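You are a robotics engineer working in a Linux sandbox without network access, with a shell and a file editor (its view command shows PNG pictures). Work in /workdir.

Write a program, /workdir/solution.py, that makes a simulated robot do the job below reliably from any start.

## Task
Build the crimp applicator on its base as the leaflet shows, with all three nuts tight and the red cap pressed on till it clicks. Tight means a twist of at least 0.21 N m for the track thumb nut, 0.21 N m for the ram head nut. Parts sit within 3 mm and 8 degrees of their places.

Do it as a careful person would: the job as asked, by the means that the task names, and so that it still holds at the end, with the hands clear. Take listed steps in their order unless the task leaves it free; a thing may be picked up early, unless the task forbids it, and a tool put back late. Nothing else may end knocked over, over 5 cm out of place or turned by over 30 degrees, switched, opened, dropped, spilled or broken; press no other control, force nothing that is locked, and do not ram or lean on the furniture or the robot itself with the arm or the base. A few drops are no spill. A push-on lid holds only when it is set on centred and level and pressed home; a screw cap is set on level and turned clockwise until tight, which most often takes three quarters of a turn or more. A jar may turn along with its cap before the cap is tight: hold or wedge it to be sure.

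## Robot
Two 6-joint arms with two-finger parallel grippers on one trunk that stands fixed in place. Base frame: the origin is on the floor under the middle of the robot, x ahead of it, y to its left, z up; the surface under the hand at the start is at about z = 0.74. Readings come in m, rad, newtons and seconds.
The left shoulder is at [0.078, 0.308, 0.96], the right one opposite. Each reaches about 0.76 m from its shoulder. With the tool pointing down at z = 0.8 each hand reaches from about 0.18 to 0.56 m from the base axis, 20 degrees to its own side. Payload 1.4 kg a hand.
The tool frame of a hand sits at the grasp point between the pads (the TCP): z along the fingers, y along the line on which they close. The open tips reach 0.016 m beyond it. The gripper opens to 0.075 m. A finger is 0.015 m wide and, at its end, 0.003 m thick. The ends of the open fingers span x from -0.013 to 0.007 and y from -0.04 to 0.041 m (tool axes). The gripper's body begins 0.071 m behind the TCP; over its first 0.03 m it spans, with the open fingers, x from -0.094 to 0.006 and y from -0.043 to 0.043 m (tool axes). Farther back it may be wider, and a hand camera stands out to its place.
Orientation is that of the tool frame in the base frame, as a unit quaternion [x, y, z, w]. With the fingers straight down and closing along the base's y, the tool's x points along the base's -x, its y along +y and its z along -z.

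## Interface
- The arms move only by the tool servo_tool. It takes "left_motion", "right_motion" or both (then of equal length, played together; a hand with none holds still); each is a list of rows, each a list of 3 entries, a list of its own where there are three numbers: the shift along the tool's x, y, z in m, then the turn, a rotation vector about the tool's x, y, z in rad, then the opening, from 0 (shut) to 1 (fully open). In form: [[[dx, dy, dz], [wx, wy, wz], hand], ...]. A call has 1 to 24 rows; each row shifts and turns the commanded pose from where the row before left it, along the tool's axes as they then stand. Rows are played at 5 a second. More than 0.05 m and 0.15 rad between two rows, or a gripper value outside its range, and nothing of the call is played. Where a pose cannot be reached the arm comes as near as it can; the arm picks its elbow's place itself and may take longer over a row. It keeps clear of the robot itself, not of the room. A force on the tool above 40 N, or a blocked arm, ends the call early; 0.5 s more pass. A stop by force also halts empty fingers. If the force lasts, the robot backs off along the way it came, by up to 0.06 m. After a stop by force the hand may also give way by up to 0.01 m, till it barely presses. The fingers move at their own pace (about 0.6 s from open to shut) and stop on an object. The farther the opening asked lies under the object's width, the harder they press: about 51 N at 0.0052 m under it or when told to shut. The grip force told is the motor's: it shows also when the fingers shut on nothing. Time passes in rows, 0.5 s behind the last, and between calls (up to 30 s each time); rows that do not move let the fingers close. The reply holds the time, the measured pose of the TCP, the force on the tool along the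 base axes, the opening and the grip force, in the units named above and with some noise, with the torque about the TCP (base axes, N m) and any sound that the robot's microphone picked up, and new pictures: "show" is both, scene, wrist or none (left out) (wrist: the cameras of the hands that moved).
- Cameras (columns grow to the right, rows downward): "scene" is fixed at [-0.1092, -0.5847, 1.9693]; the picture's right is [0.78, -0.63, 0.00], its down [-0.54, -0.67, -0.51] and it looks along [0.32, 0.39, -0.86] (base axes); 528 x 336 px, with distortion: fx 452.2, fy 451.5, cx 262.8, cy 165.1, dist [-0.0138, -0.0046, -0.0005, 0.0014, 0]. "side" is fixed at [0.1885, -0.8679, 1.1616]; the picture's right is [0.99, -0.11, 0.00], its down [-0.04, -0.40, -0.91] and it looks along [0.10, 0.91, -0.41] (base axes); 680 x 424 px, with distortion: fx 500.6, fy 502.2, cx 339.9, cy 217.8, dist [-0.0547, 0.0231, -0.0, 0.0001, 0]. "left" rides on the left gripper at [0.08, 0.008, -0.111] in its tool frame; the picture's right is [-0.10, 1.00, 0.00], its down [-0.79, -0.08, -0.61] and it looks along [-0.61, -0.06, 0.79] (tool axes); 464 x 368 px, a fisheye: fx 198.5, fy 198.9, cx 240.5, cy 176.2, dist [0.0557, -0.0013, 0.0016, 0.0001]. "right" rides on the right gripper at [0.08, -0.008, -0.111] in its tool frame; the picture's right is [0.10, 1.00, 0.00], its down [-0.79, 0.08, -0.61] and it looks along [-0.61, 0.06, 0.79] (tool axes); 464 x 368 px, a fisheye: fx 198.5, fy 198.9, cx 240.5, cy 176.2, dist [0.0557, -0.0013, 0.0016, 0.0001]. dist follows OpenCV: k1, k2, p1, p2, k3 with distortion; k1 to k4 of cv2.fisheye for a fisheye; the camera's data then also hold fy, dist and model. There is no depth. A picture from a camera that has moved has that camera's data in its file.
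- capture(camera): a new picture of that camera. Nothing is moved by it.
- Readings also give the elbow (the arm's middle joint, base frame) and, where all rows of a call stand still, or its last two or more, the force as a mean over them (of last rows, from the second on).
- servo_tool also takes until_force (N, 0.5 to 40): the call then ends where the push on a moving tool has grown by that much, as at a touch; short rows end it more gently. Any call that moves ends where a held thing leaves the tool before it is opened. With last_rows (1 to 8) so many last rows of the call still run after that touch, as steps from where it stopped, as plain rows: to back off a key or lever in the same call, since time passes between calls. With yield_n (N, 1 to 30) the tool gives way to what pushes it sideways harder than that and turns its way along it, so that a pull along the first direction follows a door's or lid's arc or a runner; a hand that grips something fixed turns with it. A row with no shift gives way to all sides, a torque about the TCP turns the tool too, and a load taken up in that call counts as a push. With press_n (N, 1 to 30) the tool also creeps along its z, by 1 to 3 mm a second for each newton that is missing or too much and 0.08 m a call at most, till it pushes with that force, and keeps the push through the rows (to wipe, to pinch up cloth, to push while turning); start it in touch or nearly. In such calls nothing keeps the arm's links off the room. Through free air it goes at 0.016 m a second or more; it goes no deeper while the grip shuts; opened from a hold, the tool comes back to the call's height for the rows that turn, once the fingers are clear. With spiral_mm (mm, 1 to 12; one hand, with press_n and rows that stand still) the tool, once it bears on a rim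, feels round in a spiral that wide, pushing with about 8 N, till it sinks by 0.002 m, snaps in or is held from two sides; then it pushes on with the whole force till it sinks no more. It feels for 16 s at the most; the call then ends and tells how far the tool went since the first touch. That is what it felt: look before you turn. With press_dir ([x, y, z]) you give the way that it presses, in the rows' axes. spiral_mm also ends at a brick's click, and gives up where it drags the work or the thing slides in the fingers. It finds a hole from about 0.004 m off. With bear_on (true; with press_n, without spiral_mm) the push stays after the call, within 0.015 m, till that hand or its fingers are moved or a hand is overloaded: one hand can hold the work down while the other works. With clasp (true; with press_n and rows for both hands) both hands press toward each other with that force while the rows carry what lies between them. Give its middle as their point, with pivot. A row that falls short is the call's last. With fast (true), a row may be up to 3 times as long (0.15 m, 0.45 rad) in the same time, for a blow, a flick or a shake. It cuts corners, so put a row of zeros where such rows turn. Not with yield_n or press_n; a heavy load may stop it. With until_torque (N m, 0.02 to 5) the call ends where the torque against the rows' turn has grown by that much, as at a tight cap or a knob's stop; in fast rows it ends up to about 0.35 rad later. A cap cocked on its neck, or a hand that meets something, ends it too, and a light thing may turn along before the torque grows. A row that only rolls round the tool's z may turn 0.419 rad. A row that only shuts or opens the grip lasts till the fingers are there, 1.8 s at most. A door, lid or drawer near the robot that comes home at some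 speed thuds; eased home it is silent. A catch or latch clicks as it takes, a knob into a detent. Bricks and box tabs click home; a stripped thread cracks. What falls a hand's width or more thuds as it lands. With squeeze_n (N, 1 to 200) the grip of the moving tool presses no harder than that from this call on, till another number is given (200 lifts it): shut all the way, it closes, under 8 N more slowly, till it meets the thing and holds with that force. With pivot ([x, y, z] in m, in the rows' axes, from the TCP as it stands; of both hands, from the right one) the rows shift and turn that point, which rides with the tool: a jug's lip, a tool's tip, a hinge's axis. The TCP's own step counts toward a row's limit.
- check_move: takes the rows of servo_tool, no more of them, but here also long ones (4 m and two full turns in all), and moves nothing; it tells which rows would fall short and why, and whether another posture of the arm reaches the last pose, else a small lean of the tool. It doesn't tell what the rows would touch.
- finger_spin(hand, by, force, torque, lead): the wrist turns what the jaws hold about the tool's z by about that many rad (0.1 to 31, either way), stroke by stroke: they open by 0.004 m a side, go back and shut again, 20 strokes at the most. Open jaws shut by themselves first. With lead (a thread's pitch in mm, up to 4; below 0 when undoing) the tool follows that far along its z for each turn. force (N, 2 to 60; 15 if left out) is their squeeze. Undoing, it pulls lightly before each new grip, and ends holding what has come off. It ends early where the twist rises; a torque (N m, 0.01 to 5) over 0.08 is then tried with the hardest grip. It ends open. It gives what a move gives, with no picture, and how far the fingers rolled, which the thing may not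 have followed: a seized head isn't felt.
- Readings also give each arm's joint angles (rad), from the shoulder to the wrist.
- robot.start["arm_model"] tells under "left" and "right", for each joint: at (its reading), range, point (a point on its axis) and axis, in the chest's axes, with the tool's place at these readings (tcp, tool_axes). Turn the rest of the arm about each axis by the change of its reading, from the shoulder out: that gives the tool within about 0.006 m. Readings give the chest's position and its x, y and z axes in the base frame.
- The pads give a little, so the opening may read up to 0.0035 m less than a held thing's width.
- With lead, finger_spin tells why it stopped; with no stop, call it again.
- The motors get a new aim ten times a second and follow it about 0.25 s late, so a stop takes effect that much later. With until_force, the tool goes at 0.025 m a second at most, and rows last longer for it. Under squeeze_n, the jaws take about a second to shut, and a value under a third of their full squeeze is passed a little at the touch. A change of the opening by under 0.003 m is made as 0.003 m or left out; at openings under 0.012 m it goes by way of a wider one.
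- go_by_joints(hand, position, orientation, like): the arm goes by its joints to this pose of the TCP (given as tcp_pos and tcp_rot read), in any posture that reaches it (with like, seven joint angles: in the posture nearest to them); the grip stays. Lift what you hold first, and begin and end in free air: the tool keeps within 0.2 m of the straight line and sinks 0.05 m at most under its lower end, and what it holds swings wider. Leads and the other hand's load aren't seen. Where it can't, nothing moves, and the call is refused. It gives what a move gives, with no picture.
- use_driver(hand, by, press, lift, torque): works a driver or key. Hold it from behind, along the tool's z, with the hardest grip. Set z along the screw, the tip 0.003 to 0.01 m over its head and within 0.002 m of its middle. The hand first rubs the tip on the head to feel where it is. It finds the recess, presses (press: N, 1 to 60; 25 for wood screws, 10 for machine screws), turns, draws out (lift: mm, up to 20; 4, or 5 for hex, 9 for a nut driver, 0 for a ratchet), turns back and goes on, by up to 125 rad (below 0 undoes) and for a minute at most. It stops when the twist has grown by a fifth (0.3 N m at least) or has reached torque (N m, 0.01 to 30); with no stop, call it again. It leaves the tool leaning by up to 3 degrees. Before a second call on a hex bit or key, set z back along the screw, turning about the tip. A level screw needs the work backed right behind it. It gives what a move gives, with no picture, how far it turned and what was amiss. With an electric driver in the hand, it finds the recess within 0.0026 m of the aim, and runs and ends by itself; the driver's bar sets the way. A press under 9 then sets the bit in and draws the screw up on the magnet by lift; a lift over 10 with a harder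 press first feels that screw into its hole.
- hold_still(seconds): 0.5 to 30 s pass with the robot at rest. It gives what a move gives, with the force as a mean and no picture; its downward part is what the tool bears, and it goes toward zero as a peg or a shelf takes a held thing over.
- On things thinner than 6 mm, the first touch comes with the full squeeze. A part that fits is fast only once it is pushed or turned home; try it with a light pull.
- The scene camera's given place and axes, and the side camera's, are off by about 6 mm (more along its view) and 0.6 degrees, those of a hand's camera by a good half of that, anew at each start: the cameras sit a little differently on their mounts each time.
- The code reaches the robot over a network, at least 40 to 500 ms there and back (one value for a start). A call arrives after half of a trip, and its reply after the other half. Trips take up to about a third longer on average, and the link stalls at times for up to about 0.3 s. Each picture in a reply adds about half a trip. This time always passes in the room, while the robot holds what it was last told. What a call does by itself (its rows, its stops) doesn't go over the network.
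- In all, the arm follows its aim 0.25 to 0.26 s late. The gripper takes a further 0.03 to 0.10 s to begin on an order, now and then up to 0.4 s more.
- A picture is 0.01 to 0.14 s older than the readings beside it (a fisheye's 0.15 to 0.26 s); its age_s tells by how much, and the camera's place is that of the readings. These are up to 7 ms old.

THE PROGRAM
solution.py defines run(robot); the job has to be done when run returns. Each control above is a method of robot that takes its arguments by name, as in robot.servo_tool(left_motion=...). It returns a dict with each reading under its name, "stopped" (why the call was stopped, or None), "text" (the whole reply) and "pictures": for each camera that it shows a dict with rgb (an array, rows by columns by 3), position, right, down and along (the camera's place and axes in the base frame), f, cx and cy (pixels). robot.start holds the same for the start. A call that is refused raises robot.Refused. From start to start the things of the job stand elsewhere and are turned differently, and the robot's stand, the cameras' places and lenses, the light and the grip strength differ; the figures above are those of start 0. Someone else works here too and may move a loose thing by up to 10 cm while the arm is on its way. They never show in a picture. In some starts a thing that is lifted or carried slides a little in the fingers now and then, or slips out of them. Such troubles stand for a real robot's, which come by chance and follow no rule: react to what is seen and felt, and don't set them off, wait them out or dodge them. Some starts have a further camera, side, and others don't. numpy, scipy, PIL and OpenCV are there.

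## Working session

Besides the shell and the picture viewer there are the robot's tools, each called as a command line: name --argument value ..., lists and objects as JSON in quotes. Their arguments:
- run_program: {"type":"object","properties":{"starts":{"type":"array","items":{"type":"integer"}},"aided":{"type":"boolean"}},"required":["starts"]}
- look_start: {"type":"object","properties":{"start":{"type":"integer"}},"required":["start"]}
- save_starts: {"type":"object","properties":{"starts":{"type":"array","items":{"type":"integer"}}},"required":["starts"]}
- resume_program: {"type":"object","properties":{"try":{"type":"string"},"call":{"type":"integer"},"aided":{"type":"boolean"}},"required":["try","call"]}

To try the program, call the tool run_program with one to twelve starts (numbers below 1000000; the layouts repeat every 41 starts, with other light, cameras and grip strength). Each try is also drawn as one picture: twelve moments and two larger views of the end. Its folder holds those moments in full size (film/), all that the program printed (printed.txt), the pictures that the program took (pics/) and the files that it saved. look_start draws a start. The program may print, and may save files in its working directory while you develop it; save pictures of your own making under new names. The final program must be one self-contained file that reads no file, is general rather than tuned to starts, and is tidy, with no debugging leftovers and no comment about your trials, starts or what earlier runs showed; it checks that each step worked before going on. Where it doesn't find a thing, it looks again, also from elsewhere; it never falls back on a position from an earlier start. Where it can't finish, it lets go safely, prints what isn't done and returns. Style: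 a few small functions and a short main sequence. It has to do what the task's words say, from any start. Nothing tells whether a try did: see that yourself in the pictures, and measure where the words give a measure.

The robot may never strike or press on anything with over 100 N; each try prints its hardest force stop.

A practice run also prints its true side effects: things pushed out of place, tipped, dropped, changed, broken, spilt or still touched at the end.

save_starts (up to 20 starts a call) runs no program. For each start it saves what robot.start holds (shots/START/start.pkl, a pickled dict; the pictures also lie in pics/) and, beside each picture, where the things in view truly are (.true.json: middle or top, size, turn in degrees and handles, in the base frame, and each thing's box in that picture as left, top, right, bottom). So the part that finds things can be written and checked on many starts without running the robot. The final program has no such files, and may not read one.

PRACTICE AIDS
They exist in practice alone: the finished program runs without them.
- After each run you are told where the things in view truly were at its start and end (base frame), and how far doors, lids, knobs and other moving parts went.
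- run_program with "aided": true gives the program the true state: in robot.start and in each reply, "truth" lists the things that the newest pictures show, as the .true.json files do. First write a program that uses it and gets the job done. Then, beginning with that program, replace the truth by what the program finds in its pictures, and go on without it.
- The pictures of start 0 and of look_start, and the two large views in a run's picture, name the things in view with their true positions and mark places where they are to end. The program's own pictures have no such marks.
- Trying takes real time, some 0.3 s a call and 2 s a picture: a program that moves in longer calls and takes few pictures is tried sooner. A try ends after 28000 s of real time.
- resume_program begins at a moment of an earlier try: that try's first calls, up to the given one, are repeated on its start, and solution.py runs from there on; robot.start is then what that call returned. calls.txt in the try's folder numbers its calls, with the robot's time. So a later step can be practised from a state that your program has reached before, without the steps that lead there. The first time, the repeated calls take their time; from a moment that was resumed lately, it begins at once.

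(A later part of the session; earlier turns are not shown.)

```bash
cd /workdir; cat src/a_geometry.py src/b_models.py
```

```text
"""Builds the crimp applicator with two soft arms that see through their hand cameras."""
import contextlib
import copy
import itertools
from dataclasses import dataclass, field
from functools import cached_property, lru_cache

import cv2
import numpy as np
from scipy.ndimage import gaussian_filter
from scipy.optimize import least_squares, milp
from scipy.sparse.csgraph import dijkstra
from scipy.spatial import ConvexHull, cKDTree
from scipy.spatial.transform import Rotation

MM = 1e-3
DEG = np.pi / 180
UP = np.array([0.0, 0.0, 1.0])
TABLE_Z = 0.74


class Trouble(Exception):
    """A step did not work out; it may be tried again."""


class Surprise(Trouble):
    """Things are not where they were seen last."""


# ---------------------------------------------------------------- poses (4 x 4 matrices, or arrays of them)

def pose(position=(0, 0, 0), rotation=np.eye(3)):
    position, rotation = np.asarray(position, float), np.asarray(rotation, float)
    matrix = np.tile(np.eye(4), np.broadcast_shapes(position.shape[:-1], rotation.shape[:-2]) + (1, 1))
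    matrix[..., :3, :3], matrix[..., :3, 3] = rotation, position
    return matrix


def shift(x=0.0, y=0.0, z=0.0):
    return pose(np.stack(np.broadcast_arrays(x, y, z), -1))


def turn(axis, angle):
    angle = np.asarray(angle, float)
    i, j = {"x": (1, 2), "y": (2, 0), "z": (0, 1)}[axis]
    matrix = np.tile(np.eye(4), angle.shape + (1, 1))
    matrix[..., i, i] = matrix[..., j, j] = np.cos(angle)
    matrix[..., j, i], matrix[..., i, j] = np.sin(angle), -np.sin(angle)
    return matrix


def products(*sets):
    """All products of one pose from each set."""
    result = np.eye(4)[None]
    for poses in sets:
        result = (result[:, None] @ np.reshape(poses, (1, -1, 4, 4))).reshape(-1, 4, 4)
    return result


def inverse(matrix):
    return np.linalg.inv(matrix)


def carry(matrix, points):
    origin = matrix[..., None, :3, 3] if matrix.ndim > 2 else matrix[:3, 3]
    return points @ np.swapaxes(matrix[..., :3, :3], -1, -2) + origin


def nudged(matrix, step):
    """The pose after a shift and a turn about its own origin, both along the outer axes."""
    step = np.asarray(step, float)
    return pose(matrix[..., :3, 3] + step[..., :3], Rotation.from_rotvec(step[..., 3:]).as_matrix() @ matrix[..., :3, :3])


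def gap(to, start):
    """The step that nudges one pose to another."""
    twist = Rotation.from_matrix(to[..., :3, :3] @ np.swapaxes(start[..., :3, :3], -1, -2)).as_rotvec()
    return np.concatenate([to[..., :3, 3] - start[..., :3, 3], twist], -1)


def raised(matrix, height):
    return shift(z=height) @ matrix


def norm(vectors):
    return np.linalg.norm(vectors, axis=-1)


def unit(vectors):
    return vectors / (norm(vectors)[..., None] + 1e-12)


def angle_between(a, b):
    return np.arccos(np.clip(np.sum(unit(a) * unit(b), -1), -1, 1))


def heading(matrix):
    return np.arctan2(matrix[1, 0], matrix[0, 0])


def spread(millimetres, degrees):
    """Standard deviations of a pose."""
    return np.r_[np.broadcast_to(millimetres, 3) * MM, np.broadcast_to(degrees, 3) * DEG]


def swayed(at, frame, spreads):
    """The steps that a pose takes when the frame to which it is fixed strays along and about each of its axes."""
    lever = np.eye(6)
    lever[:3, 3:] = np.cross(np.eye(3), at[:3, 3] - frame[:3, 3]).T
    return lever @ np.kron(np.eye(2), frame[:3, :3]) * spreads


# ---------------------------------------------------------------- shapes (given in mm)

class Shape:
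    """A rigid thing as convex solids, with points along the edges that a camera can see."""
    SPACING = 2.0 * MM
    FACES = 14

    def __init__(self):
        self.planes = np.zeros((0, self.FACES, 4))
        self.corners, self.rods, self.colours, self.creases = [], [], [], []
        self.points, self.tangents = np.zeros((0, 3)), np.zeros((0, 3))

    def add_edge(self, points, tangents):
        self.points = np.vstack([self.points, points])
        self.tangents = np.vstack([self.tangents, unit(tangents)])
        return self

    def line(self, *corners):
        corners = np.array(corners, float) * MM
        for a, b in zip(corners, corners[1:]):
            steps = norm(b - a) / self.SPACING
            count = max(1, round(min(steps, 2 * np.sqrt(steps) + 3)))
            along = (np.arange(count)[:, None] + 0.75) / (count + 0.5)
            self.add_edge(a + along * (b - a), np.tile(b - a, (count, 1)))
        return self

    def circle(self, x, y, radius, z):
        angles = np.linspace(0, 2 * np.pi, max(10, round(2 * np.pi * radius * MM / self.SPACING)), endpoint=False)
        cos, sin = np.cos(angles), np.sin(angles)
        points = np.c_[x + radius * cos, y + radius * sin, np.full(len(cos), z)] * MM
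        return self.add_edge(points, np.c_[-sin, cos, 0 * cos])

    def slot(self, x, y, size_x, size_y, z):
        signs = ((-1, -1), (1, -1), (1, 1), (-1, 1), (-1, -1))
        return self.line(*[(x + a * size_x / 2, y + b * size_y / 2, z) for a, b in signs])

    def solid(self, corners, colour=None, edges=True):
        corners = np.array(corners, float)
        hull = ConvexHull(corners)
        planes = hull.equations[np.unique(hull.equations.round(3) + 0.0, axis=0, return_index=True)[1]]
        padded = np.tile([0, 0, 0, -1.0], (self.FACES, 1))
        padded[:len(planes)] = planes * [1, 1, 1, MM]
        self.planes = np.concatenate([self.planes, padded[None]])
        self.corners.append(corners * MM)
        self.colours.append(colour)
        for face, others in enumerate(hull.neighbors):
            for other in others[others > face]:
                if hull.equations[face, :3] @ hull.equations[other, :3] < 0.98:
                    ends = corners[np.intersect1d(hull.simplices[face], hull.simplices[other])]
                    self.creases.append(ends * MM)
                    if edges:
                        self.line(*ends)
        return self

    def box(self, xs, ys, zs, colour=None, edges=True):
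        return self.solid(list(itertools.product(xs, ys, zs)), colour, edges)

    def rod(self, x, y, radius, zs, colour=None, bore=0):
        angles = np.arange(12) * np.pi / 6
        self.solid([(x + radius * np.cos(a), y + radius * np.sin(a), z) for a in angles for z in zs], colour, False)
        self.rods.append(np.array([x, y, radius, *zs]) * MM)
        for z in zs:
            self.circle(x, y, radius, z)
            if bore:
                self.circle(x, y, bore, z)
        return self

    @cached_property
    def vertices(self):
        return np.vstack(self.corners)

    @cached_property
    def bounds(self):
        return np.array([self.vertices.min(0), self.vertices.max(0)])

    @cached_property
    def probes(self):
        """Points all along the solids' edges, for telling whether two things touch."""
        points = np.vstack([np.linspace(a, b, 2 + int(norm(b - a) / (5 * MM))) for a, b in self.creases])
        return points[np.unique(np.round(points / (2 * MM)), axis=0, return_index=True)[1]]

    def distances(self, points):
        """How far the points are outside the shape; negative inside."""
        return (self.planes[..., :3] @ points.T + self.planes[..., 3:]).max(1).min(0)

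    @cached_property
    def filling(self):
        points = np.random.default_rng(0).uniform(*self.bounds, (1500, 3))
        return points[self.distances(points) < 0][:80]

    def outline(self, eye):
        """Edge points and tangents, with the flanks of the round solids as seen from the eye."""
        points, tangents = [self.points], [self.tangents]
        for x, y, radius, low, high in self.rods:
            offset = eye[:2] - (x, y)
            if norm(offset) > 1.5 * radius:
                count = max(2, round((high - low) / self.SPACING))
                heights = low + (np.arange(count) + 0.5) * (high - low) / count
                for side in (-1, 1):
                    angle = np.arctan2(offset[1], offset[0]) + side * np.arccos(radius / norm(offset))
                    flank = (x + radius * np.cos(angle), y + radius * np.sin(angle))
                    points.append(np.c_[np.tile(flank, (count, 1)), heights])
                    tangents.append(np.tile(UP, (count, 1)))
        return np.vstack(points), np.vstack(tangents)


def placed_planes(things):
    """The faces of all solids of the given (shape, pose) pairs in the room."""
    return np.concatenate([shape.planes @ inverse(at) for shape, at in things] + [np.zeros((0, Shape.FACES, 4))])


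def ray_entries(eye, points, planes, slack=0.0):
    """For each solid and each ray from the eye to a point: the share of the way at which it enters, or inf."""
    start = (planes[..., :3] @ eye + planes[..., 3] + slack).astype(np.float32)[..., None]
    rate = planes[..., :3].astype(np.float32) @ (points - eye).astype(np.float32).T
    with np.errstate(divide="ignore", invalid="ignore"):
        share = -start / rate
    enter = np.where(rate < 0, share, 0).max(1)
    leave = np.where(rate >= 0, share, np.inf).min(1)
    return np.where(enter < leave, enter, np.inf)


def hidden(eye, points, planes, slack=0.25 * MM):
    return (ray_entries(eye, points, planes, slack) < 1).any(0)


def nearest_solid(shape, relative, points, limit):
    """For each relative pose: how near the points come to the shape's solids, up to the limit."""
    placed = carry(relative.astype(np.float32), points.astype(np.float32))
    rows, columns = np.nonzero(((placed > shape.bounds[0] - limit) & (placed < shape.bounds[1] + limit)).all(-1))
    placed, result = placed[rows, columns], np.full(len(relative), limit)
    for planes, corners in zip(shape.planes, shape.corners):
        near = ((placed > corners.min(0) - limit) & (placed < corners.max(0) + limit)).all(-1)
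        np.minimum.at(result, rows[near], (placed[near] @ planes[:, :3].T + planes[:, 3]).max(-1))
    return result


def clearance(shape, poses, things, limit=15 * MM):
    """For each pose of the shape: how far it stays from the things, up to the limit; negative where it cuts in."""
    result = np.full(len(poses), limit)
    for other, at in things:
        relative = inverse(at) @ poses
        corners = carry(relative, shape.vertices)
        near = ((corners.max(1) > other.bounds[0] - limit) & (corners.min(1) < other.bounds[1] + limit)).all(-1)
        near &= result > -3 * MM
        if near.any():
            distance = nearest_solid(other, relative[near], shape.probes, limit)
            if len(other.probes) < 3000:
                distance = np.minimum(distance, nearest_solid(shape, inverse(relative[near]), other.probes, limit))
            result[near] = np.minimum(result[near], distance)
    return result


# ---------------------------------------------------------------- the things of the job (mm)

STUDS = ((-15, 80), (-15, 20))
PIVOT, STOP_PIN, TOWER = (36, 70), (36, 14), (32, -50)
PLATE_TOP, STUD_TOP, PIVOT_TOP, TOWER_TOP, BLOCK_TOP, CHANNEL_TOP = 17.8, 70, 50, 76, 30, 44
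RAM_TOP, RAM_STUD_TOP = 102, 134


def base_shape():
    base = Shape().box((-60, 60), (-105, 105), (0, PLATE_TOP))
    base.box((10, 56), (-76, -24), (PLATE_TOP, TOWER_TOP)).slot(*TOWER, 20.8, 20.8, TOWER_TOP)
    base.box((-37, 10), (-68, -32), (PLATE_TOP, BLOCK_TOP))
    for x in (-3, -25):
        base.slot(x, -50, 9.1, 19, BLOCK_TOP)
    for side in (-1, 1):
        outer, inner, floor = (-50 + side * y for y in (42, 30.2, 36.6))
        for xs, ys in (((-54.85, -41.15), (outer, floor)), ((-54.85, -50.6), (inner, floor)), ((-45.4, -41.15), (inner, floor))):
            base.box(xs, ys, (PLATE_TOP, CHANNEL_TOP), edges=False)
        rim = [(-54.85, outer), (-54.85, inner), (-50.6, inner), (-50.6, floor),
               (-45.4, floor), (-45.4, inner), (-41.15, inner), (-41.15, outer)]
        for z in (PLATE_TOP, CHANNEL_TOP):
            base.line(*[(x, y, z) for x, y in rim + rim[:1]])
        for x, y in rim[:2] + rim[6:]:
            base.line((x, y, PLATE_TOP), (x, y, CHANNEL_TOP))
    for stud in STUDS:
        base.rod(*stud, 3.9, (PLATE_TOP, STUD_TOP - 0.8))
    base.rod(*PIVOT, 2.8, (PLATE_TOP, PIVOT_TOP))
    return base.rod(*STOP_PIN, 7, (PLATE_TOP, 30)).rod(*STOP_PIN, 2.4, (30, 44))


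BASE = base_shape()
TABLE = Shape().box((-2000, 2000), (-2000, 2000), (-50, 0), edges=False)
LEAFLET = Shape().solid([(x, y, z) for y in (-250, 270) for x, z in ((170, 0), (350, 270), (350, 0))], edges=False)
TRUNK = Shape().box((-80, 172), (-440, 440), (820, 870)).rod(60, 300, 62, (870, 1020)).rod(60, -300, 62, (870, 1020))
# The room that loose parts may take up, and the room of what stands beside the work.
CLUTTER = Shape().box((-300, 170), (-520, 520), (0, 112), edges=False)
NEIGHBOURS = Shape().box((-300, 400), (-900, -520), (0, 70), edges=False)
BOARD_TOP = 8
# The boards have their origins in their middles; these are their usual places beside the base.
LEFT_BOARD, LEFT_PLACE = Shape().box((-135, 135), (-130, 130), (0, BOARD_TOP)), shift(-0.05, 0.28)
RIGHT_BOARD, RIGHT_PLACE = Shape().box((-135, 135), (-132.5, 132.5), (0, BOARD_TOP)), shift(-0.05, -0.2825)


def with_holders(shape):
    return (shape.box((55, 101), (64.5, 110.5), (8, 44), "blue").box((80, 104), (-107.5, 32.5), (8, 42), "blue")
            .box((8, 32), (-101.5, 26.5), (8, 18), "blue").box((-48, -28), (-106.5, -18.5), (8, 24), "blue"))


HOLDERS, RACK = with_holders(Shape()), with_holders(Shape().box(*RIGHT_BOARD.bounds.T / MM))

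ROUND, HALVES = turn("z", np.arange(24) * 15 * DEG), turn("z", [0, np.pi])
UPRIGHT, OVER, ON_SIDE, ON_FACE = np.eye(4), turn("y", np.pi), turn("x", np.pi / 2), turn("y", np.pi / 2)


@dataclass(eq=False)
class Kind:
    """A sort of part: z is up when it sits in its place, and 0 at its underside."""
    name: str
    shape: Shape
    alike: np.ndarray  # the poses in which it looks and works as it does unturned
    rests: tuple       # the ways in which it lies still on a table
    pinches: tuple     # where fingers take it: point, closing axis, width, cost
    lift: float = 30   # how far it is raised to be clear of a holder
    weight: float = 0  # in N, where it is enough to bend the arm
    slop: int = 2      # by how many steps of tilt it may lean when let go of, and still settle as meant

    @property
    def is_round(self):
        return len(self.alike) >= len(ROUND)

    @property
    def size(self):
        return norm(np.ptp(self.shape.bounds, axis=0))

    @property
    def is_tall(self):
        return self.shape.bounds[1, 2] > 50 * MM

    @property
    def ways(self):
        """The ways in which it may be found; a tall part can have been stood on its narrow end."""
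        return (*self.rests, UPRIGHT) if self.is_tall and self is not RAM else self.rests

    def centre(self, poses):
        return poses[..., :3, :] @ np.r_[self.shape.bounds.mean(0), 1]

    def lowest(self, poses):
        return carry(poses, self.shape.vertices)[..., 2].min(-1)

    def resting(self, spots, turns):
        """The part's poses when it is turned so and lies with its middle over the spots."""
        middle = self.centre(turns)
        return pose(spots) @ shift(-middle[..., 0], -middle[..., 1], -self.lowest(turns)) @ turns

    def squared(self, at):
        """The same pose of a round part, with its y axis level."""
        return at @ turn("z", np.arctan2(-at[2, 1], -at[2, 0])) if self.is_round else at


def either_way_up(alike, height):
    return products(alike, [UPRIGHT, shift(z=height * MM) @ OVER])


def ring(name, radius, height, colour, rests=(UPRIGHT,)):
    shape = Shape().rod(0, 0, radius, (0.5, height - 0.5), colour, 4.2)
    return Kind(name, shape, either_way_up(ROUND, height), rests, [((0, 0, height / 2), "y", 2 * radius, 0)])


def dial(name, radius, colour):
    shape = Shape().rod(0, 0, radius, (0.9, 9.2), colour, 4.1)
    return Kind(name, shape, ROUND, (UPRIGHT,), [((0, 0, 5), "y", 2 * radius, 0)])


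def nut(name, colour, capped):
    rim = 15.3 if capped else 14.7
    shape = Shape().rod(0, 0, 8.6, (0.4, 6.3), colour).rod(0, 0, 14, (6.3, rim), colour).circle(0, 0, 4.2, 0.4)
    if capped:
        cap = [(r * np.cos(a), r * np.sin(a), z) for a in np.arange(12) * np.pi / 6 for r, z in ((14, rim), (12, 18.8))]
        shape.solid(cap, colour, False).circle(0, 0, 12, 18.8)
    else:
        shape.circle(0, 0, 4.2, rim)
    return Kind(name, shape, ROUND, (UPRIGHT, OVER, ON_FACE), [((0, 0, 10.5), "y", 27.5, 0)])


def bar(name, xs, ys, height, colour, holes, alike, weight=0.0):
    shape = Shape().box(xs, ys, (0.15, height - 0.15), colour)
    for (y, radius), z in itertools.product(holes, (0.15, height - 0.15)):
        shape.circle(0, y, radius, z)
    pinches = [((sum(xs) / 2, sum(ys) / 2 + y, height / 2), "x", xs[1] - xs[0], abs(y) / 30) for y in (0, -12, 12)]
    return Kind(name, shape, alike, (UPRIGHT,), pinches, weight=weight)


def anvil(name, colour):
    profile = ((-9, 0.9), (9, 0.9), (-9, 20.7), (9, 20.7), (-1.6, 25.8), (1.6, 25.8))
    shape = Shape().solid([(x, y, z) for x in (-4, 4) for y, z in profile], colour)
    return Kind(name, shape, HALVES, (UPRIGHT, ON_FACE, ON_SIDE), [((0, 0, 19), "x", 8, 0), ((0, 0, 17), "y", 18, 0.3)], slop=1)


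def crimper(name, colour):
    shape = Shape().box((-4.9, 4.9), (-12.9, 12.9), (44.2, 57.8), colour).box((-3.1, 3.1), (-8, 8), (0.5, 44.2), colour)
    return Kind(name, shape, HALVES, (ON_FACE,), [((0, 0, 51), "x", 10, 0), ((0, 0, 51), "y", 26, 0)], 52, 0.5)


def ram():
    shape = Shape().box((-10, 10), (-10, 10), (1.5, 58), "silver").box((-66, 12), (-13.9, 13.9), (58.2, 67.8), "silver")
    shape.rod(0, 0, 3.7, (67.8, 99), "silver")
    for x, z in itertools.product((-35, -57), (58.2, 67.8)):
        shape.slot(x, 0, 7, 17, z)
    pinches = [((-12, 0, 63), "y", 28, 0), ((-28, 0, 63), "y", 28, 0.5), ((0, 0, 80), "x", 7.5, 3), ((0, 0, 36), "x", 20, 1)]
    return Kind("ram", shape, UPRIGHT[None], (*turn("x", [86 * DEG, -86 * DEG]), turn("y", -45.3 * DEG)), pinches, 55, 3.4, 0)


def guard():
    shape = Shape().box((-2.5, 2.5), (-35.9, 35.9), (58.2, 69.9), "gold").box((-2.1, 2.1), (-35.8, 35.8), (0, 58.2))
    return Kind("guard", shape, HALVES, (ON_FACE,), [((0, y, 63), "x", 5, abs(y) / 30) for y in (0, -12, 12)], 35)


BUSH, WASHER = ring("pivot bush", 12.3, 12, "gold", (UPRIGHT, ON_FACE)), ring("drag washer", 10.9, 8, "orange", (UPRIGHT, ON_FACE))
SPACER = ring("track spacer", 9.9, 16, "silver", (UPRIGHT, ON_FACE))
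WIRE_ANVIL, INSULATION_ANVIL = anvil("wire anvil", "gold"), anvil("insulation anvil", "silver")
WIRE_CRIMPER, INSULATION_CRIMPER = crimper("wire crimper", "gold"), crimper("insulation crimper", "silver")
WIRE_DIAL, INSULATION_DIAL = dial("wire dial", 20.85, "black"), dial("insulation dial", 16.4, "orange")
THUMB_NUT, HEAD_NUT = nut("thumb nut", "black", False), nut("head nut", "silver", True)
LEVER = bar("feed lever", (-10, 10), (-38.2, 40.2), 10, "orange", ((28.2, 4.4), (-28.2, 3.36)), either_way_up(UPRIGHT, 10))
TRACK = bar("feed track", (-20, 22), (-72, 50.3), 10, "silver", ((30, 4.3), (-30, 4.3)), UPRIGHT[None], 1.0)
GUIDE = bar("strip guide", (-12, 12), (-46, 46), 8, "black", ((30, 4.4), (-30, 4.4)), either_way_up(HALVES, 8))
CAP = Kind("red cap", Shape().rod(0, 0, 8.9, (0.3, 12.8), "red"), ROUND, (UPRIGHT, ON_FACE), [((0, 0, 7), "y", 18, 0)])
RAM, GUARD = ram(), guard()
NUTS = (THUMB_NUT, HEAD_NUT)
LEFT_KINDS = (BUSH, LEVER, SPACER, CAP, TRACK, GUIDE, WASHER, THUMB_NUT)
# Where parts stand in their holders on the right board.
HOMES = {kind: shift(*np.array(place) * MM) for kind, place in (
    (RAM, (78, 87.5, 9.8)), (GUARD, (-37.5, -63, 10)), (WIRE_CRIMPER, (92, -2.5, 9.9)), (INSULATION_CRIMPER, (92, -72.5, 9.9)),
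    (WIRE_ANVIL, (20, -2.5, 10)), (INSULATION_ANVIL, (20, -72.5, 10)))}


HOVER = 14


@dataclass(eq=False)
class Step:
    """A line of the leaflet: the part, its place on the base, and its underside's height on meeting pin or slot."""
    kind: Kind
    place: tuple
    entry: float
    span: float = 0      # how far from its middle it meets them
    leans: tuple = (0,)  # the angles at which it goes on, for a hand that can't hold it level there

    @property
    def seat(self):
        return shift(*np.array(self.place) * MM)

    @property
    def leanings(self):
        return turn("y", -np.array(self.leans) * DEG)

    @property
    def descent(self):
        return (self.entry + HOVER - self.place[2]) * MM


def on_studs(kind, height):
    return [Step(kind, (*stud, height), STUD_TOP) for stud in STUDS]


STEPS = [Step(BUSH, (*PIVOT, 18), PIVOT_TOP),
         Step(WIRE_ANVIL, (-3, -50, 20), BLOCK_TOP, 9), Step(INSULATION_ANVIL, (-25, -50, 20), BLOCK_TOP, 9),
         Step(LEVER, (36, 42, 30), PIVOT_TOP, 28, (0, 6, 10, 13, 16, 19)), *on_studs(SPACER, 18),
         Step(CAP, (*PIVOT, 40), PIVOT_TOP), Step(TRACK, (-15, 50, 34), STUD_TOP, 30),
         Step(GUIDE, (-15, 50, 42), STUD_TOP, 30), *on_studs(WASHER, 50), *on_studs(THUMB_NUT, 58),
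         Step(RAM, (*TOWER, 34), TOWER_TOP, 10),
         Step(WIRE_CRIMPER, (-3, -50, 58), RAM_TOP, 8), Step(INSULATION_CRIMPER, (-25, -50, 58), RAM_TOP, 8),
         Step(WIRE_DIAL, (*TOWER, 102), RAM_STUD_TOP), Step(INSULATION_DIAL, (*TOWER, 112), RAM_STUD_TOP),
         Step(GUARD, (-48, -50, 18), CHANNEL_TOP, 36), Step(HEAD_NUT, (*TOWER, 122), RAM_STUD_TOP)]
RAM_STEP = next(step for step in STEPS if step.kind is RAM)
```

```bash
cd /workdir; python dev/ls.py 044; ls runs/044_start58 | head -50
```

```text
===== 044_start51
63 0.0 pivot bush: B0.73 B0.43 ex.54/.85 pl4.9[L] hv.62/.84 h.49 h.52 E2 h.48 E1 p p L-0.9 s0.43/0.27
156 1.0 wire anvil: ex.64/.79 pl5.7[R] hv.66/.77 h.6 h.75 E1 h.65 E1 p s0.42/0.31
181 2.0 insulation anvil: ex.50/.65 pl4.9[R] hv.53/.62 h.42 h.46 E1 h.6 E0 p p s0.55/0.26
212 3.0 feed lever: ex.74/.90 pl9.9[LL] pl7.2[LL] hv.67/.88 h.7 h.7 DOWN ex.73/.88 pl4.8[L] hv.74/.92 h.64 h.69 E0 h.62 E0 p L7.3 L7.1 L4.7 h.59 E0 d11.7 h.63 E0 p h.63 E1 d1.8 p L6.9 L5.6 L4.4 h.6 E0 d11.4 h.65 E0 p L7.6 L5.4 L5.2 h.6 E0 d11.6 s0.58/0.39
318 4.0 track spacer: ex.44/.72 pl2.3[L] hv.45/.76 h.61 h.51 E1 p L-0.8 s0.49/0.33
346 5.0 track spacer: ex.38/.60 pl9.4[L] hv.36/.48 h.53 h.63 E1 p p p L0.2 s0.56/0.40
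383 6.0 red cap: ex.78/.85 RAKE hv.65/.81 ex.05/.08 !!the red cap is not where it was
408 6.1 red cap: B0.74 B0.43 ex.73/.84 RAKE hv.7/.88 ex.76/.85 pl7.7[L] hv.67/.72 h.55 h.4 h.55 p P5 snap'] P8 s0.54/0.34
503 7.0 feed track: ex.36/.73 pl4.3[L] hv.49/.78 h.39 h.55 E0 p L-2.3 s0.63/0.42
529 8.0 strip guide: ex.66/.87 pl7.5[L] hv.64/.82 h.54 h.69 E0 p L-0.5 s0.63/0.57
559 9.0 drag washer: ex.62/.88 pl4.8[L] hv.6/.91 h.47 h.52 E0 p L-0.8 s0.51/0.45
592 10.0 drag washer: ex.53/.81 pl5.4[L] hv.69/.87 h.58 h.5 E1 p L0.2 s0.50/0.45
625 11.0 thumb nut: ex.47/.80 pl1.7[L] hv.53/.84 h.38 h.37 p h.41 d4.5 screwl,105,t22 S5.99/3 s0.42/0.23
764 12.0 thumb nut: ex.37/.71 pl1.7[L] hv.49/.75 h.34 h.35 p p p p screwl,105,t30 S6.09/3 s0.37/0.19
931 13.0 ram: ex.67/.76 pl3.8[R] hv.55/.63 h.6 h.53 E2 p L-1.5 s0.61/0.35
959 14.0 wire crimper: ex.63/.82 pl7.0[R] hv.63/.79 h.61 h.62 E2 h.65 E1 p L-2.8 s0.56/0.29
986 15.0 insulation crimper: ex.53/.72 pl5.7[R] hv.55/.72 h.62 h.57 E1 h.51 E1 p L-1.6 s0.54/0.50
1013 16.0 wire dial: ex.59/.86 pl5.3[L] hv.53/.73 h.51 h.35 E3 p p p p p p p p h.49 E2 p p p p p p p p L1.3 s0.49/0.27
1092 17.0 insulation dial: ex.59/.88 pl7.4[L] hv.53/.78 h.46 h.35 E1 p s0.37/0.33
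1120 18.0 guard: ex.64/.80 pl7.1[R] hv.56/.84 h.55 h.49 h.5 p L-0.8 s0.35/0.30
1155 19.0 head nut: ex.47/.71 pl4.7[R] hv.48/.61 h.5 h.6 p h.61 d-0.9 p h.59 d-0.7 p screwl,75,t53 S6.07/3 s0.39/0.31
1451 END
===== 044_start58
65 0.0 pivot bush: B0.66 B0.49 ex.58/.91 pl3.3[L] hv.59/.91 h.53 h.54 E0 !!the base is not where it was
158 0.1 pivot bush: h.55 h.52 E1 h.48 E0 p L-1.1 s0.61/0.38
174 1.0 wire anvil: B0.66 B0.50 ex.61/.76 pl10.0[RR] hv.62/.68 h.62 h.7 DOWN ex.61/.77 pl5.7[R] hv.64/.76 h.51 h.7 E2 h.58 E2 p p s0.48/0.34
299 2.0 insulation anvil: ex.45/.59 pl4.5[R] hv.52/.67 h.37 h.48 E0 h.57 E0 p L-0.1 s0.52/0.32
331 3.0 feed lever: ex.45/.51 pl3.5[L] hv.03/.06 !!the feed lever is not under the hand
344 3.1 feed lever: ex.83/.89 pl5.3[L] hv.75/.91 h.67 h.66 E1 h.72 E1 p L-0.4 s0.62/0.36
371 4.0 track spacer: ex.51/.72 pl2.0[L] hv.57/.77 h.54 h.63 E1 p L-1.6 s0.53/0.42
397 5.0 track spacer: ex.50/.78 pl1.5[R] hv.45/.70 h.43 h.58 E0 p p p p L35.0 L8.5 L-1.0 s0.43/0.31
444 6.0 red cap: ex.77/.86 pl5.6[L] hv.74/.84 h.59 h.48 h.48 p p p p snap'] p s0.65/0.29
478 7.0 feed track: ex.47/.77 pl2.7[L] hv.44/.80 h.43 h.52 E1 p L-2.4 s0.61/0.34
502 8.0 strip guide: ex.73/.87 pl7.5[L] hv.72/.89 h.65 h.48 E0 p L-0.7 s0.57/0.28
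527 9.0 drag washer: ex.70/.89 pl3.3[L] hv.68/.90 h.56 h.62 E0 p p p p p p L-1.6 s0.47/0.39
567 10.0 drag washer: ex.57/.82 pl4.8[L] hv.72/.92 h.59 h.56 E1 p p p L0.1 s0.66/0.56
606 11.0 thumb nut: ex.61/.87 pl0.7[L] hv.69/.89 h.58 h.55 p h.52 d4.7 screwl,195,t15 S6.10/3 s0.52/0.24
725 12.0 thumb nut: ex.58/.83 pl1.5[L] hv.6/.90 h.43 h.4 p p p p screwr,195,t8 S6.16/3 s0.46/0.30
847 13.0 ram: ex.32/.38 !!the ram is not where it was
856 13.1 ram: B0.67 B0.50 ex.23/.31 !!the ram is not where it was
911 13.2 ram: B0.65 B0.50 ex.27/.33 !!the ram is not where it was
965 13.3 ram: B0.69 B0.50 ex.45/.67 pl14.1[RL] hv.45/.68 h.44 h.38 DOWN ex.43/.63 pl7.7[L] hv.61/.78 h.64 h.56 E1 p L-1.0 s0.69/0.53
1073 14.0 wire crimper: ex.65/.74 pl2.3[R] hv.67/.79 h.46 h.5 E1 h.53 E1 p L-0.8 s0.53/0.46
1105 15.0 insulation crimper: ex.59/.68 pl2.3[R] hv.48/.64 h.45 h.49 E2 h.57 E1 p L26.2 L-1.5 s0.48/0.36
1137 16.0 wire dial: ex.59/.88 pl2.4[R] hv.65/.89 h.59 h.56 E1 p L0.4 s0.45/0.24
1166 17.0 insulation dial: ex.55/.87 pl2.9[R] hv.63/.90 h.57 h.64 E1 p L-0.2 s0.43/0.37
1195 18.0 guard: ex.58/.79 pl5.2[R] hv.64/.86 h.53 h.44 h.44 p L1.3 s0.47/0.51
1227 19.0 head nut: ex.37/.64 pl13.2[RL] hv.5/.87 h.53 h.53 DOWN ex.39/.69 pl4.7[L] hv.37/.48 h.41 h.52 p h.54 d-0.1 p p screwr,165,t15 S6.13/3 s0.58/0.44
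1409 END
calls.txt
cp_0.pkl
cp_1.pkl
cp_10.pkl
cp_11.pkl
cp_12.pkl
cp_13.pkl
cp_14.pkl
cp_15.pkl
cp_16.pkl
cp_17.pkl
cp_18.pkl
cp_19.pkl
cp_2.pkl
cp_3.pkl
cp_4.pkl
cp_5.pkl
cp_6.pkl
cp_7.pkl
cp_8.pkl
cp_9.pkl
cp_start.pkl
film
film.png
log.txt
pics
printed.txt
sheet0.png
sheet1.png
sheet2.png
sheet3.png
sheet4.png
sheet5.png
sheet6.png
solution.py
truth.pkl
views.pkl
```

View /workdir/runs/044_start58/film.png

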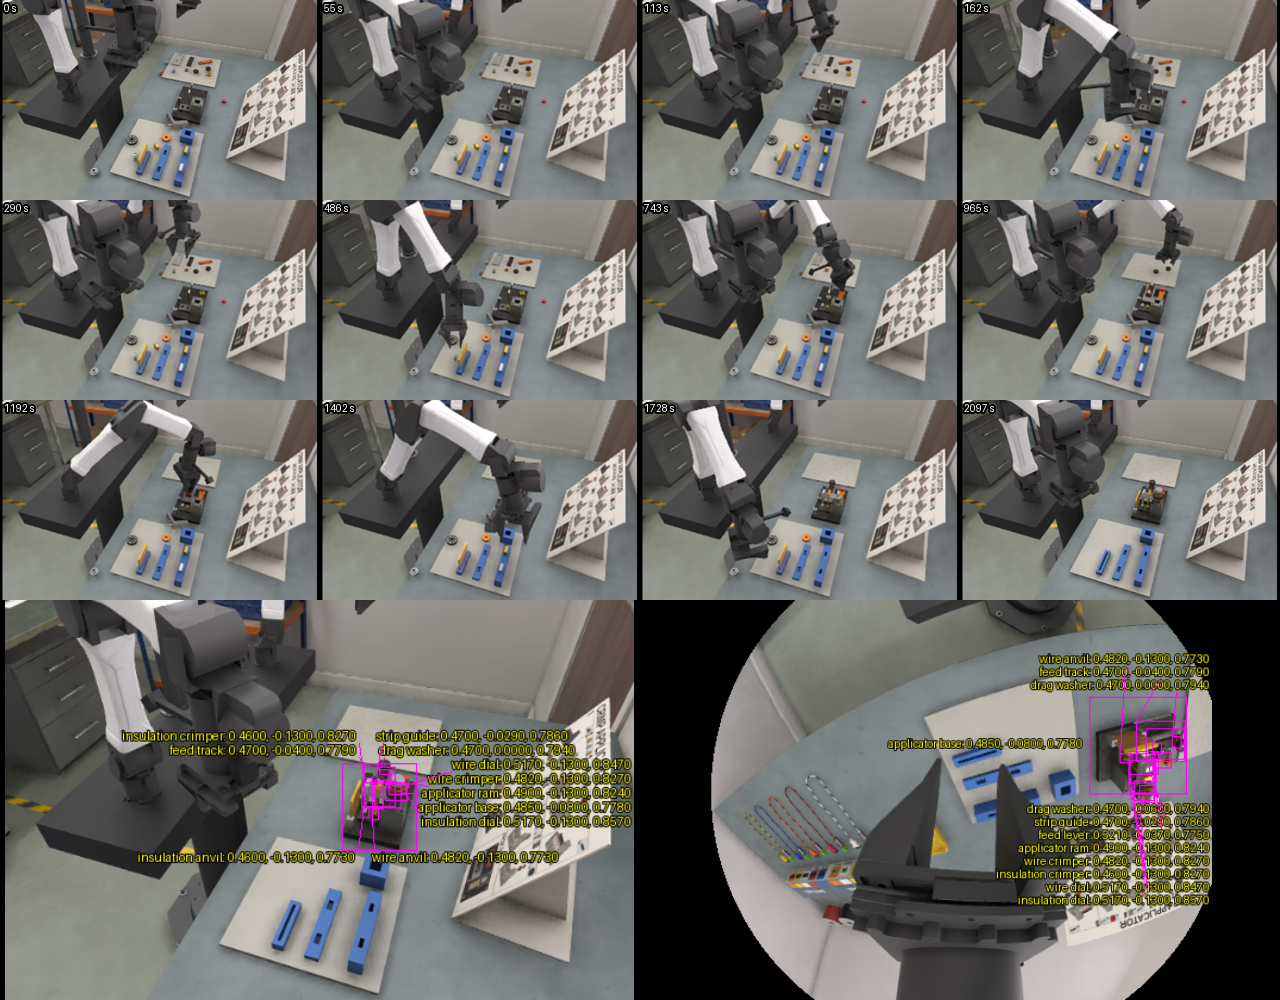

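```bash
cd /workdir; cat src/c_hand.py src/d_vision.py
```

```text
# ---------------------------------------------------------------- the robot's build

OPENING = 0.075
FINGER_TIP = 15.5 * MM
# Cross sections of a finger: z, x of its far and near edge, y of its inner and outer face.
FINGER = np.array([(15.5, -3.0, 5.7, -0.6, 3.05), (-12, -28.8, 6.2, 0.9, 7.6),
                   (-38, -55, 6.7, 2.3, 17.9), (-52.7, -95, 6.9, 3.1, 23.7), (-63.4, -95, 7.1, 3.7, 24.2)])
UPPER_ARM, FOREARM, WRIST, ELBOW_BEND, SHOULDER_OFFSET = 0.264, 0.2522, 0.074, 0.2402, 0.02
WRIST_TO_TCP = shift(0.044, 0, 0.1663)
JOINT_LOW = np.array([-1.6, -1.0, 0.42, -1.48, -1.48, -2.0])
JOINT_HIGH = np.array([1.6, 1.9, 2.9, 1.48, 1.48, 2.0])
FINGERS_DOWN = turn("y", np.pi)


@lru_cache(None)
def hand_shape(millimetres_open):
    hand = Shape()
    for side in (1, -1):
        sections = [[(x, side * (millimetres_open / 2 + y), z) for x in (far, near) for y in (inner, outer)]
                    for z, far, near, inner, outer in FINGER]
        for lower, upper in zip(sections, sections[1:]):
            hand.solid(lower + upper, edges=False)
            hand.line(lower[3], upper[3])
        hand.line(sections[0][2], sections[3][2]).line(sections[0][0], sections[1][0], sections[2][0])
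    half = max(46, millimetres_open / 2 + 24)
    hand.box((-97, 9), (-half, half), (-73, -60), edges=False).box((-100, 8), (-46, 46), (-92, -73), edges=False)
    hand.box((-106, -10), (-38, 38), (-215, -92), edges=False)
    return hand


@lru_cache(None)
def hand_with_camera(millimetres_open):
    hand = Shape()
    for corners in hand_shape(millimetres_open).corners:
        hand.solid(corners / MM, edges=False)
    camera = [(x, y, z) for x, z in ((68, -110), (80, -101), (91, -101), (102, -118), (102, -136), (68, -136)) for y in (-22, 22)]
    return hand.box((-10, 75), (-14, 14), (-126, -110), edges=False).solid(camera, edges=False)


# The room round a hand that the other arm keeps out of.
HAND_ZONE = (Shape().box((-156, 58), (-96, 96), (-300, -20), edges=False).box((58, 140), (-60, 60), (-175, -65), edges=False)
             .box((-65, 35), (-65, 65), (-20, 45), edges=False))
LINK_ZONE = Shape().box((-90, 90), (-85, 85), (-60, 320), edges=False)


def shoulder(sign):
    return np.array([0.06, -0.3 * sign, 0.96])


def forward(sign, joints):
    """The hand's pose for the joint angles: swing, shoulder, elbow, wrist pitch, wrist yaw, roll."""
    swing, lift, elbow, pitch, yaw, roll = np.moveaxis(joints, -1, 0)
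    slopes = np.stack([lift, lift + elbow - ELBOW_BEND, lift + elbow + pitch], -1)
    lengths = (UPPER_ARM, FOREARM, WRIST)
    wrist = shift(SHOULDER_OFFSET + np.sin(slopes) @ lengths, 0, np.cos(slopes) @ lengths)
    return (pose(shoulder(sign)) @ turn("z", swing) @ wrist @ turn("y", slopes[..., 2])
            @ turn("x", yaw) @ turn("z", roll) @ WRIST_TO_TCP)


def links(sign, joints):
    """The poses of the upper arm and the forearm, with z along them."""
    upper = pose(shoulder(sign)) @ turn("z", joints[0]) @ shift(SHOULDER_OFFSET) @ turn("y", joints[1])
    return upper, upper @ shift(z=UPPER_ARM) @ turn("y", joints[2] - ELBOW_BEND)


def backward(sign, hands):
    """The joint angles for the hand's pose; NaN where it is out of reach."""
    wrist = hands @ inverse(WRIST_TO_TCP)
    x, y, z = np.moveaxis(wrist[..., :3, 3] - shoulder(sign), -1, 0)
    swing = np.arctan2(y, x)
    axes = turn("z", -swing) @ wrist
    slope = np.arctan2(axes[..., 0, 2], axes[..., 2, 2]) % (2 * np.pi)
    out, up = np.hypot(x, y) - SHOULDER_OFFSET - WRIST * np.sin(slope), z - WRIST * np.cos(slope)
    with np.errstate(invalid="ignore"):
        bend = np.arccos((out ** 2 + up ** 2 - UPPER_ARM ** 2 - FOREARM ** 2) / (2 * UPPER_ARM * FOREARM))
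    lift = np.arctan2(out, up) - np.arctan2(FOREARM * np.sin(bend), UPPER_ARM + FOREARM * np.cos(bend))
    return np.stack([swing, lift, bend + ELBOW_BEND, slope - lift - bend - ELBOW_BEND,
                     np.arcsin(np.clip(-axes[..., 1, 2], -1, 1)), np.arctan2(axes[..., 1, 0], axes[..., 1, 1])], -1)


def joint_room(joints):
    """How far the joints are from their ends, in rad; negative where the posture can't be had."""
    return np.nan_to_num(np.minimum(joints - JOINT_LOW, JOINT_HIGH - joints).min(-1), nan=-1)


def jacobian(sign, joints):
    return gap(forward(sign, joints + 1e-6 * np.eye(6)), forward(sign, joints)).T / 1e-6


def weight_levers(sign, joints):
    """Roughly the torques that the arm's own weight puts on its joints, in N m."""
    _, lift, elbow, pitch, yaw, _ = np.moveaxis(joints, -1, 0)
    slope = lift + elbow + pitch
    on_wrist = (0.65 + 0.6 * np.cos(yaw)) * np.sin(slope)
    on_elbow = on_wrist + 5.0 * np.sin(lift + elbow - ELBOW_BEND)
    on_yaw = 0.6 * np.sin(yaw) * np.cos(slope)
    return np.stack([0 * lift, on_elbow + 8.2 * np.sin(lift), on_elbow, on_wrist, on_yaw, 0 * lift], -1)


# ---------------------------------------------------------------- pictures and edge fitting

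VIEW_ERROR = spread(0.3, 0.1)
PIXEL_ERROR = 0.6
FINE, MEDIUM, WIDE = (2, 2, 1.5, 1.5, 1.5), (4, 3, 3, 2, 2, 1.5, 1.5, 1.5), (7, 6, 5, 4, 3, 3, 2, 2, 1.5, 1.5, 1.5)


def sample(image, pixels):
    flat = pixels.astype(np.float32).reshape(len(pixels), -1, 2)
    return cv2.remap(image, flat, None, cv2.INTER_LINEAR).reshape(pixels.shape[:-1] + image.shape[2:])


def camera_pose(picture):
    u, _, v = np.linalg.svd(np.array([picture["right"], picture["down"], picture["along"]], float).T)
    return pose(picture["position"], u @ v)


class View:
    """A fisheye picture, the camera's pose, and the things that ride in front of it."""

    def __init__(self, picture, at, riders=()):
        self.image = cv2.GaussianBlur(picture["rgb"].astype(np.float32), (0, 0), 0.6)
        self.focal, self.centre = np.array([picture["f"], picture["fy"]]), np.array([picture["cx"], picture["cy"]])
        self.lens = np.r_[np.ravel(picture["dist"])[::-1], 1]
        self.at, self.riders = at, list(riders)

    @property
    def eye(self):
        return self.at[:3, 3]

    def moved(self, at, riders=()):
        view = copy.copy(self)
        view.at, view.riders = at, list(riders)
        return view

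    def project(self, points):
        local = (points - self.eye) @ self.at[:3, :3]
        radius = np.hypot(local[..., 0], local[..., 1]) + 1e-12
        angle = np.arctan2(radius, local[..., 2])
        return local[..., :2] * (angle * np.polyval(self.lens, angle ** 2) / radius)[..., None] * self.focal + self.centre

    def rays(self, pixels):
        offsets, angles = (pixels - self.centre) / self.focal, np.linspace(0, 1.6, 200)
        angle = np.interp(norm(offsets), angles * np.polyval(self.lens, angles ** 2), angles)[..., None]
        return np.concatenate([unit(offsets) * np.sin(angle), np.cos(angle)], -1) @ self.at[:3, :3].T

    def depths(self, things):
        """For each pixel, how far it is to the nearest of the things or riders; 0 outside the picture."""
        pixels = np.dstack(np.meshgrid(*[np.arange(0.5, size, 2) for size in self.image.shape[1::-1]]))
        rays, depths = self.rays(pixels), self.within(pixels) * np.float32(1)
        for shape, at in [*things, *self.riders]:
            for planes, corners in zip(shape.planes @ inverse(at), shape.corners):
                ways = unit(carry(at, corners) - self.eye)
                middle = unit(ways.mean(0))
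                some = rays @ middle > (ways @ middle).min() - 0.02
                entries = ray_entries(self.eye, self.eye + rays[some], planes[None], -1.5 * MM)[0]
                depths[some] = np.minimum(depths[some], entries)
        return cv2.erode(cv2.resize(depths, None, fx=2, fy=2, interpolation=cv2.INTER_NEAREST), np.ones((3, 3)))

    def within(self, pixels, rim=4):
        size = np.array(self.image.shape[1::-1]) - 1
        return (norm(pixels - self.centre) < 1.1 * self.focal[0] - rim) & ((pixels > rim) & (pixels < size - rim)).all(-1)

    def visible(self, shape, at, others=()):
        """The shape's edge points and tangents that this view shows, in the shape's frame."""
        points, tangents = shape.outline(carry(inverse(at), self.eye))
        placed = carry(at, points)
        shown = self.within(self.project(placed))
        shown &= np.abs(np.sum(tangents @ at[:3, :3].T * unit(placed - self.eye), 1)) < 0.95
        shown[shown] = ~hidden(self.eye, placed[shown], placed_planes([(shape, at)]))
        others = [thing for thing in others if self.may_hide(thing, shape, at)]
        riders = [thing for thing in self.riders if thing[0] is not shape]
        for things, slack in ((others, 0.25 * MM), (riders, -0.4 * MM)):
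            shown[shown] = ~hidden(self.eye, placed[shown], placed_planes(things), slack)
        return points[shown], tangents[shown]

    def may_hide(self, thing, shape, at):
        rays = [carry(place, each.bounds.mean(0)) - self.eye for each, place in (thing, (shape, at))]
        radii = [norm(np.ptp(each.bounds, axis=0)) / 2 for each in (thing[0], shape)]
        return angle_between(*rays) < np.arcsin(np.minimum(radii / norm(np.array(rays)), 1)).sum()

    def edge_frames(self, points, tangents):
        pixels = self.project(points)
        along = unit(self.project(points + 1e-4 * tangents) - pixels)
        return pixels, along, np.c_[-along[:, 1], along[:, 0]]

    def match(self, points, tangents, reach):
        """For each edge point: its pixel, normal, the way to the picture's edge along it, and a weight."""
        pixels, along, normals = self.edge_frames(points, tangents)
        offsets = np.arange(-np.ceil(2 * reach) - 2, np.ceil(2 * reach) + 2.1) / 2
        grid = (pixels[:, None, None] + offsets[:, None, None] * normals[:, None, None]
                + np.array([-1.0, 0, 1])[:, None] * along[:, None, None])
        profile = sample(self.image, grid).mean(2)
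        slope, offsets = norm(profile[:, 2:] - profile[:, :-2]) / np.sqrt(3), offsets[1:-1]
        inner = slope[:, 1:-1]
        merit = ((inner >= slope[:, 2:]) & (inner > slope[:, :-2])) * np.minimum(inner, 12 + 0.2 * inner)
        merit = merit * np.exp(-0.5 * (offsets[1:-1] / (0.7 * reach)) ** 2)
        rows, best = np.arange(len(points)), merit.argmax(1) + 1
        before, peak, after = slope[rows, best - 1], slope[rows, best], slope[rows, best + 1]
        found = merit.max(1) > 0
        ways = found * (offsets[best] + 0.25 * (before - after) / np.minimum(before - 2 * peak + after, -1e-6))
        return pixels, normals, ways, found * peak ** 2 / (peak ** 2 + 36) / (1 + (ways / (0.25 * reach)) ** 2)

    def agreement(self, points, tangents):
        """For each edge point: from -1 to 1, how well the picture's shades run along the edge, however faint."""
        pixels, along, normals = self.edge_frames(points, tangents)
        steps = np.array([-1.0, 0, 1])[:, None]
        patch = sample(self.image, pixels[:, None, None] + steps[:, None] * normals[:, None, None] + steps * along[:, None, None])
        across, lengthwise = (norm(np.diff(side[:, ::2], axis=1).mean((1, 2))) for side in (patch, patch.swapaxes(1, 2)))
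        slope = np.hypot(across, lengthwise) + 1e-6
        return (across ** 2 - lengthwise ** 2) / (slope * (slope + 3.5))

    def pull(self, points, tangents, origin, reach):
        """The normal equations for nudging edge points onto the picture's edges, and their weights."""
        pixels, normals, ways, weights = self.match(points, tangents, reach)
        moved = self.project(points + 1e-5 * np.eye(3)[:, None]) - pixels
        rates = np.sum(moved * normals, -1).T / 1e-5
        rates = np.c_[rates, np.cross(points - origin, rates)]
        weighted = rates.T * weights / PIXEL_ERROR ** 2
        return weighted @ rates, weighted @ ways, weights

    @cached_property
    def gradient(self):
        grey = cv2.GaussianBlur(self.image, (0, 0), 1.0).mean(2)
        return np.dstack([cv2.Sobel(grey, -1, 1, 0), cv2.Sobel(grey, -1, 0, 1)]) / 8

    def alignment(self, points, tangents, steps):
        """For each step across the picture: how well the edge points, moved by it, lie along the picture's edges."""
        pixels, along, normals = self.edge_frames(points, tangents)
        slopes = sample(self.gradient, pixels[:, None] + steps)
        across, lengthwise = (np.abs(slopes @ way[:, :, None].astype(np.float32))[..., 0] for way in (normals, along))
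        return ((across - lengthwise) / (np.hypot(across, lengthwise) + 3)).mean(0)

    def slid(self, shape, at, radius, others=(), twists=(-2, 0, 2)):
        """The pose, slid and turned across the picture to where its edges agree best."""
        points, tangents = self.visible(shape, at, others)
        if len(points) < 10:
            return at
        points, tangents = points[::1 + len(points) // 250], tangents[::1 + len(points) // 250]
        centre = carry(at, points.mean(0))
        steps = np.stack(np.meshgrid(*[np.arange(-radius, radius + 1.0)] * 2), -1).reshape(-1, 2)
        rates = (self.project(centre + 1e-4 * np.eye(3)) - self.project(centre)).T / 1e-4
        choices = []
        for twist in twists:
            turned = nudged(pose(centre), np.r_[0, 0, 0, unit(centre - self.eye) * twist * DEG]) @ pose(-centre) @ at
            scores = self.alignment(carry(turned, points), tangents @ turned[:3, :3].T, steps)
            choices.append((scores.max(), pose(np.linalg.pinv(rates) @ steps[scores.argmax()]) @ turned))
        return max(choices, key=lambda choice: choice[0])[1]


@dataclass
class Fit:
    at: np.ndarray
    information: np.ndarray
    support: float   # how sharply the pictures show the edges in their places, from 0 to 1
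    likeness: float  # how well the edges run as those of the pictures do, up to 1
    count: int

    @property
    def merit(self):
        return self.support + self.likeness


def fit(shape, guess, views, doubt, others=(), reaches=MEDIUM, start=None, view_error=VIEW_ERROR):
    """The pose that puts the shape's edges on those of the pictures; each camera may be a little off."""
    prior = np.diag(doubt ** -2.0) if doubt.ndim == 1 else doubt
    at = guess if start is None else start
    seen_at, edges = [at] * len(views), [None] * len(views)
    for number, reach in enumerate(reaches):
        total, pull, parts, weights = np.zeros((6, 6)), prior @ gap(guess, at), {}, [np.zeros(0)]
        for i, view in enumerate(views):
            if number % 3 == 0:
                edges[i] = view.visible(shape, seen_at[i], others)
            points, tangents = edges[i]
            if len(points) > 3:
                stiffness, force, weight = view.pull(carry(seen_at[i], points), tangents @ seen_at[i][:3, :3].T,
                                                     seen_at[i][:3, 3], reach)
                steps = swayed(at, view.at, view_error)
                error = steps @ steps.T
                give, apart = inverse(np.eye(6) + stiffness @ error), gap(seen_at[i], at)
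                total += give @ stiffness
                pull += give @ (force + stiffness @ apart)
                parts[i] = error @ give, stiffness, force + stiffness @ apart
                weights.append(weight)
        step = np.linalg.solve(total + prior, pull)
        at = nudged(at, step)
        seen_at = [nudged(at, parts[i][0] @ (parts[i][2] - parts[i][1] @ step)) if i in parts else at
                   for i in range(len(views))]
    weights = np.concatenate(weights)
    likeness = sum(views[i].agreement(carry(seen_at[i], edges[i][0]), edges[i][1] @ seen_at[i][:3, :3].T).sum() for i in parts)
    return Fit(at, total, *np.array([weights.sum(), likeness]) / max(len(weights), 1), len(weights))


def best_fit(shape, guess, views, steps, others, tries=6, view_error=VIEW_ERROR):
    """The best of several fits that start round about the guess, which may be off by the given steps."""
    prior, starts = inverse(steps @ steps.T), np.random.default_rng(0).normal(size=(tries, 6)) @ steps.T
    starts[0] = 0
    fits = [fit(shape, guess, views, prior, others, MEDIUM, nudged(guess, start), view_error) for start in starts]
    return max(fits, key=lambda found: found.support - 0.004 * gap(found.at, guess) @ prior @ gap(found.at, guess))
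```

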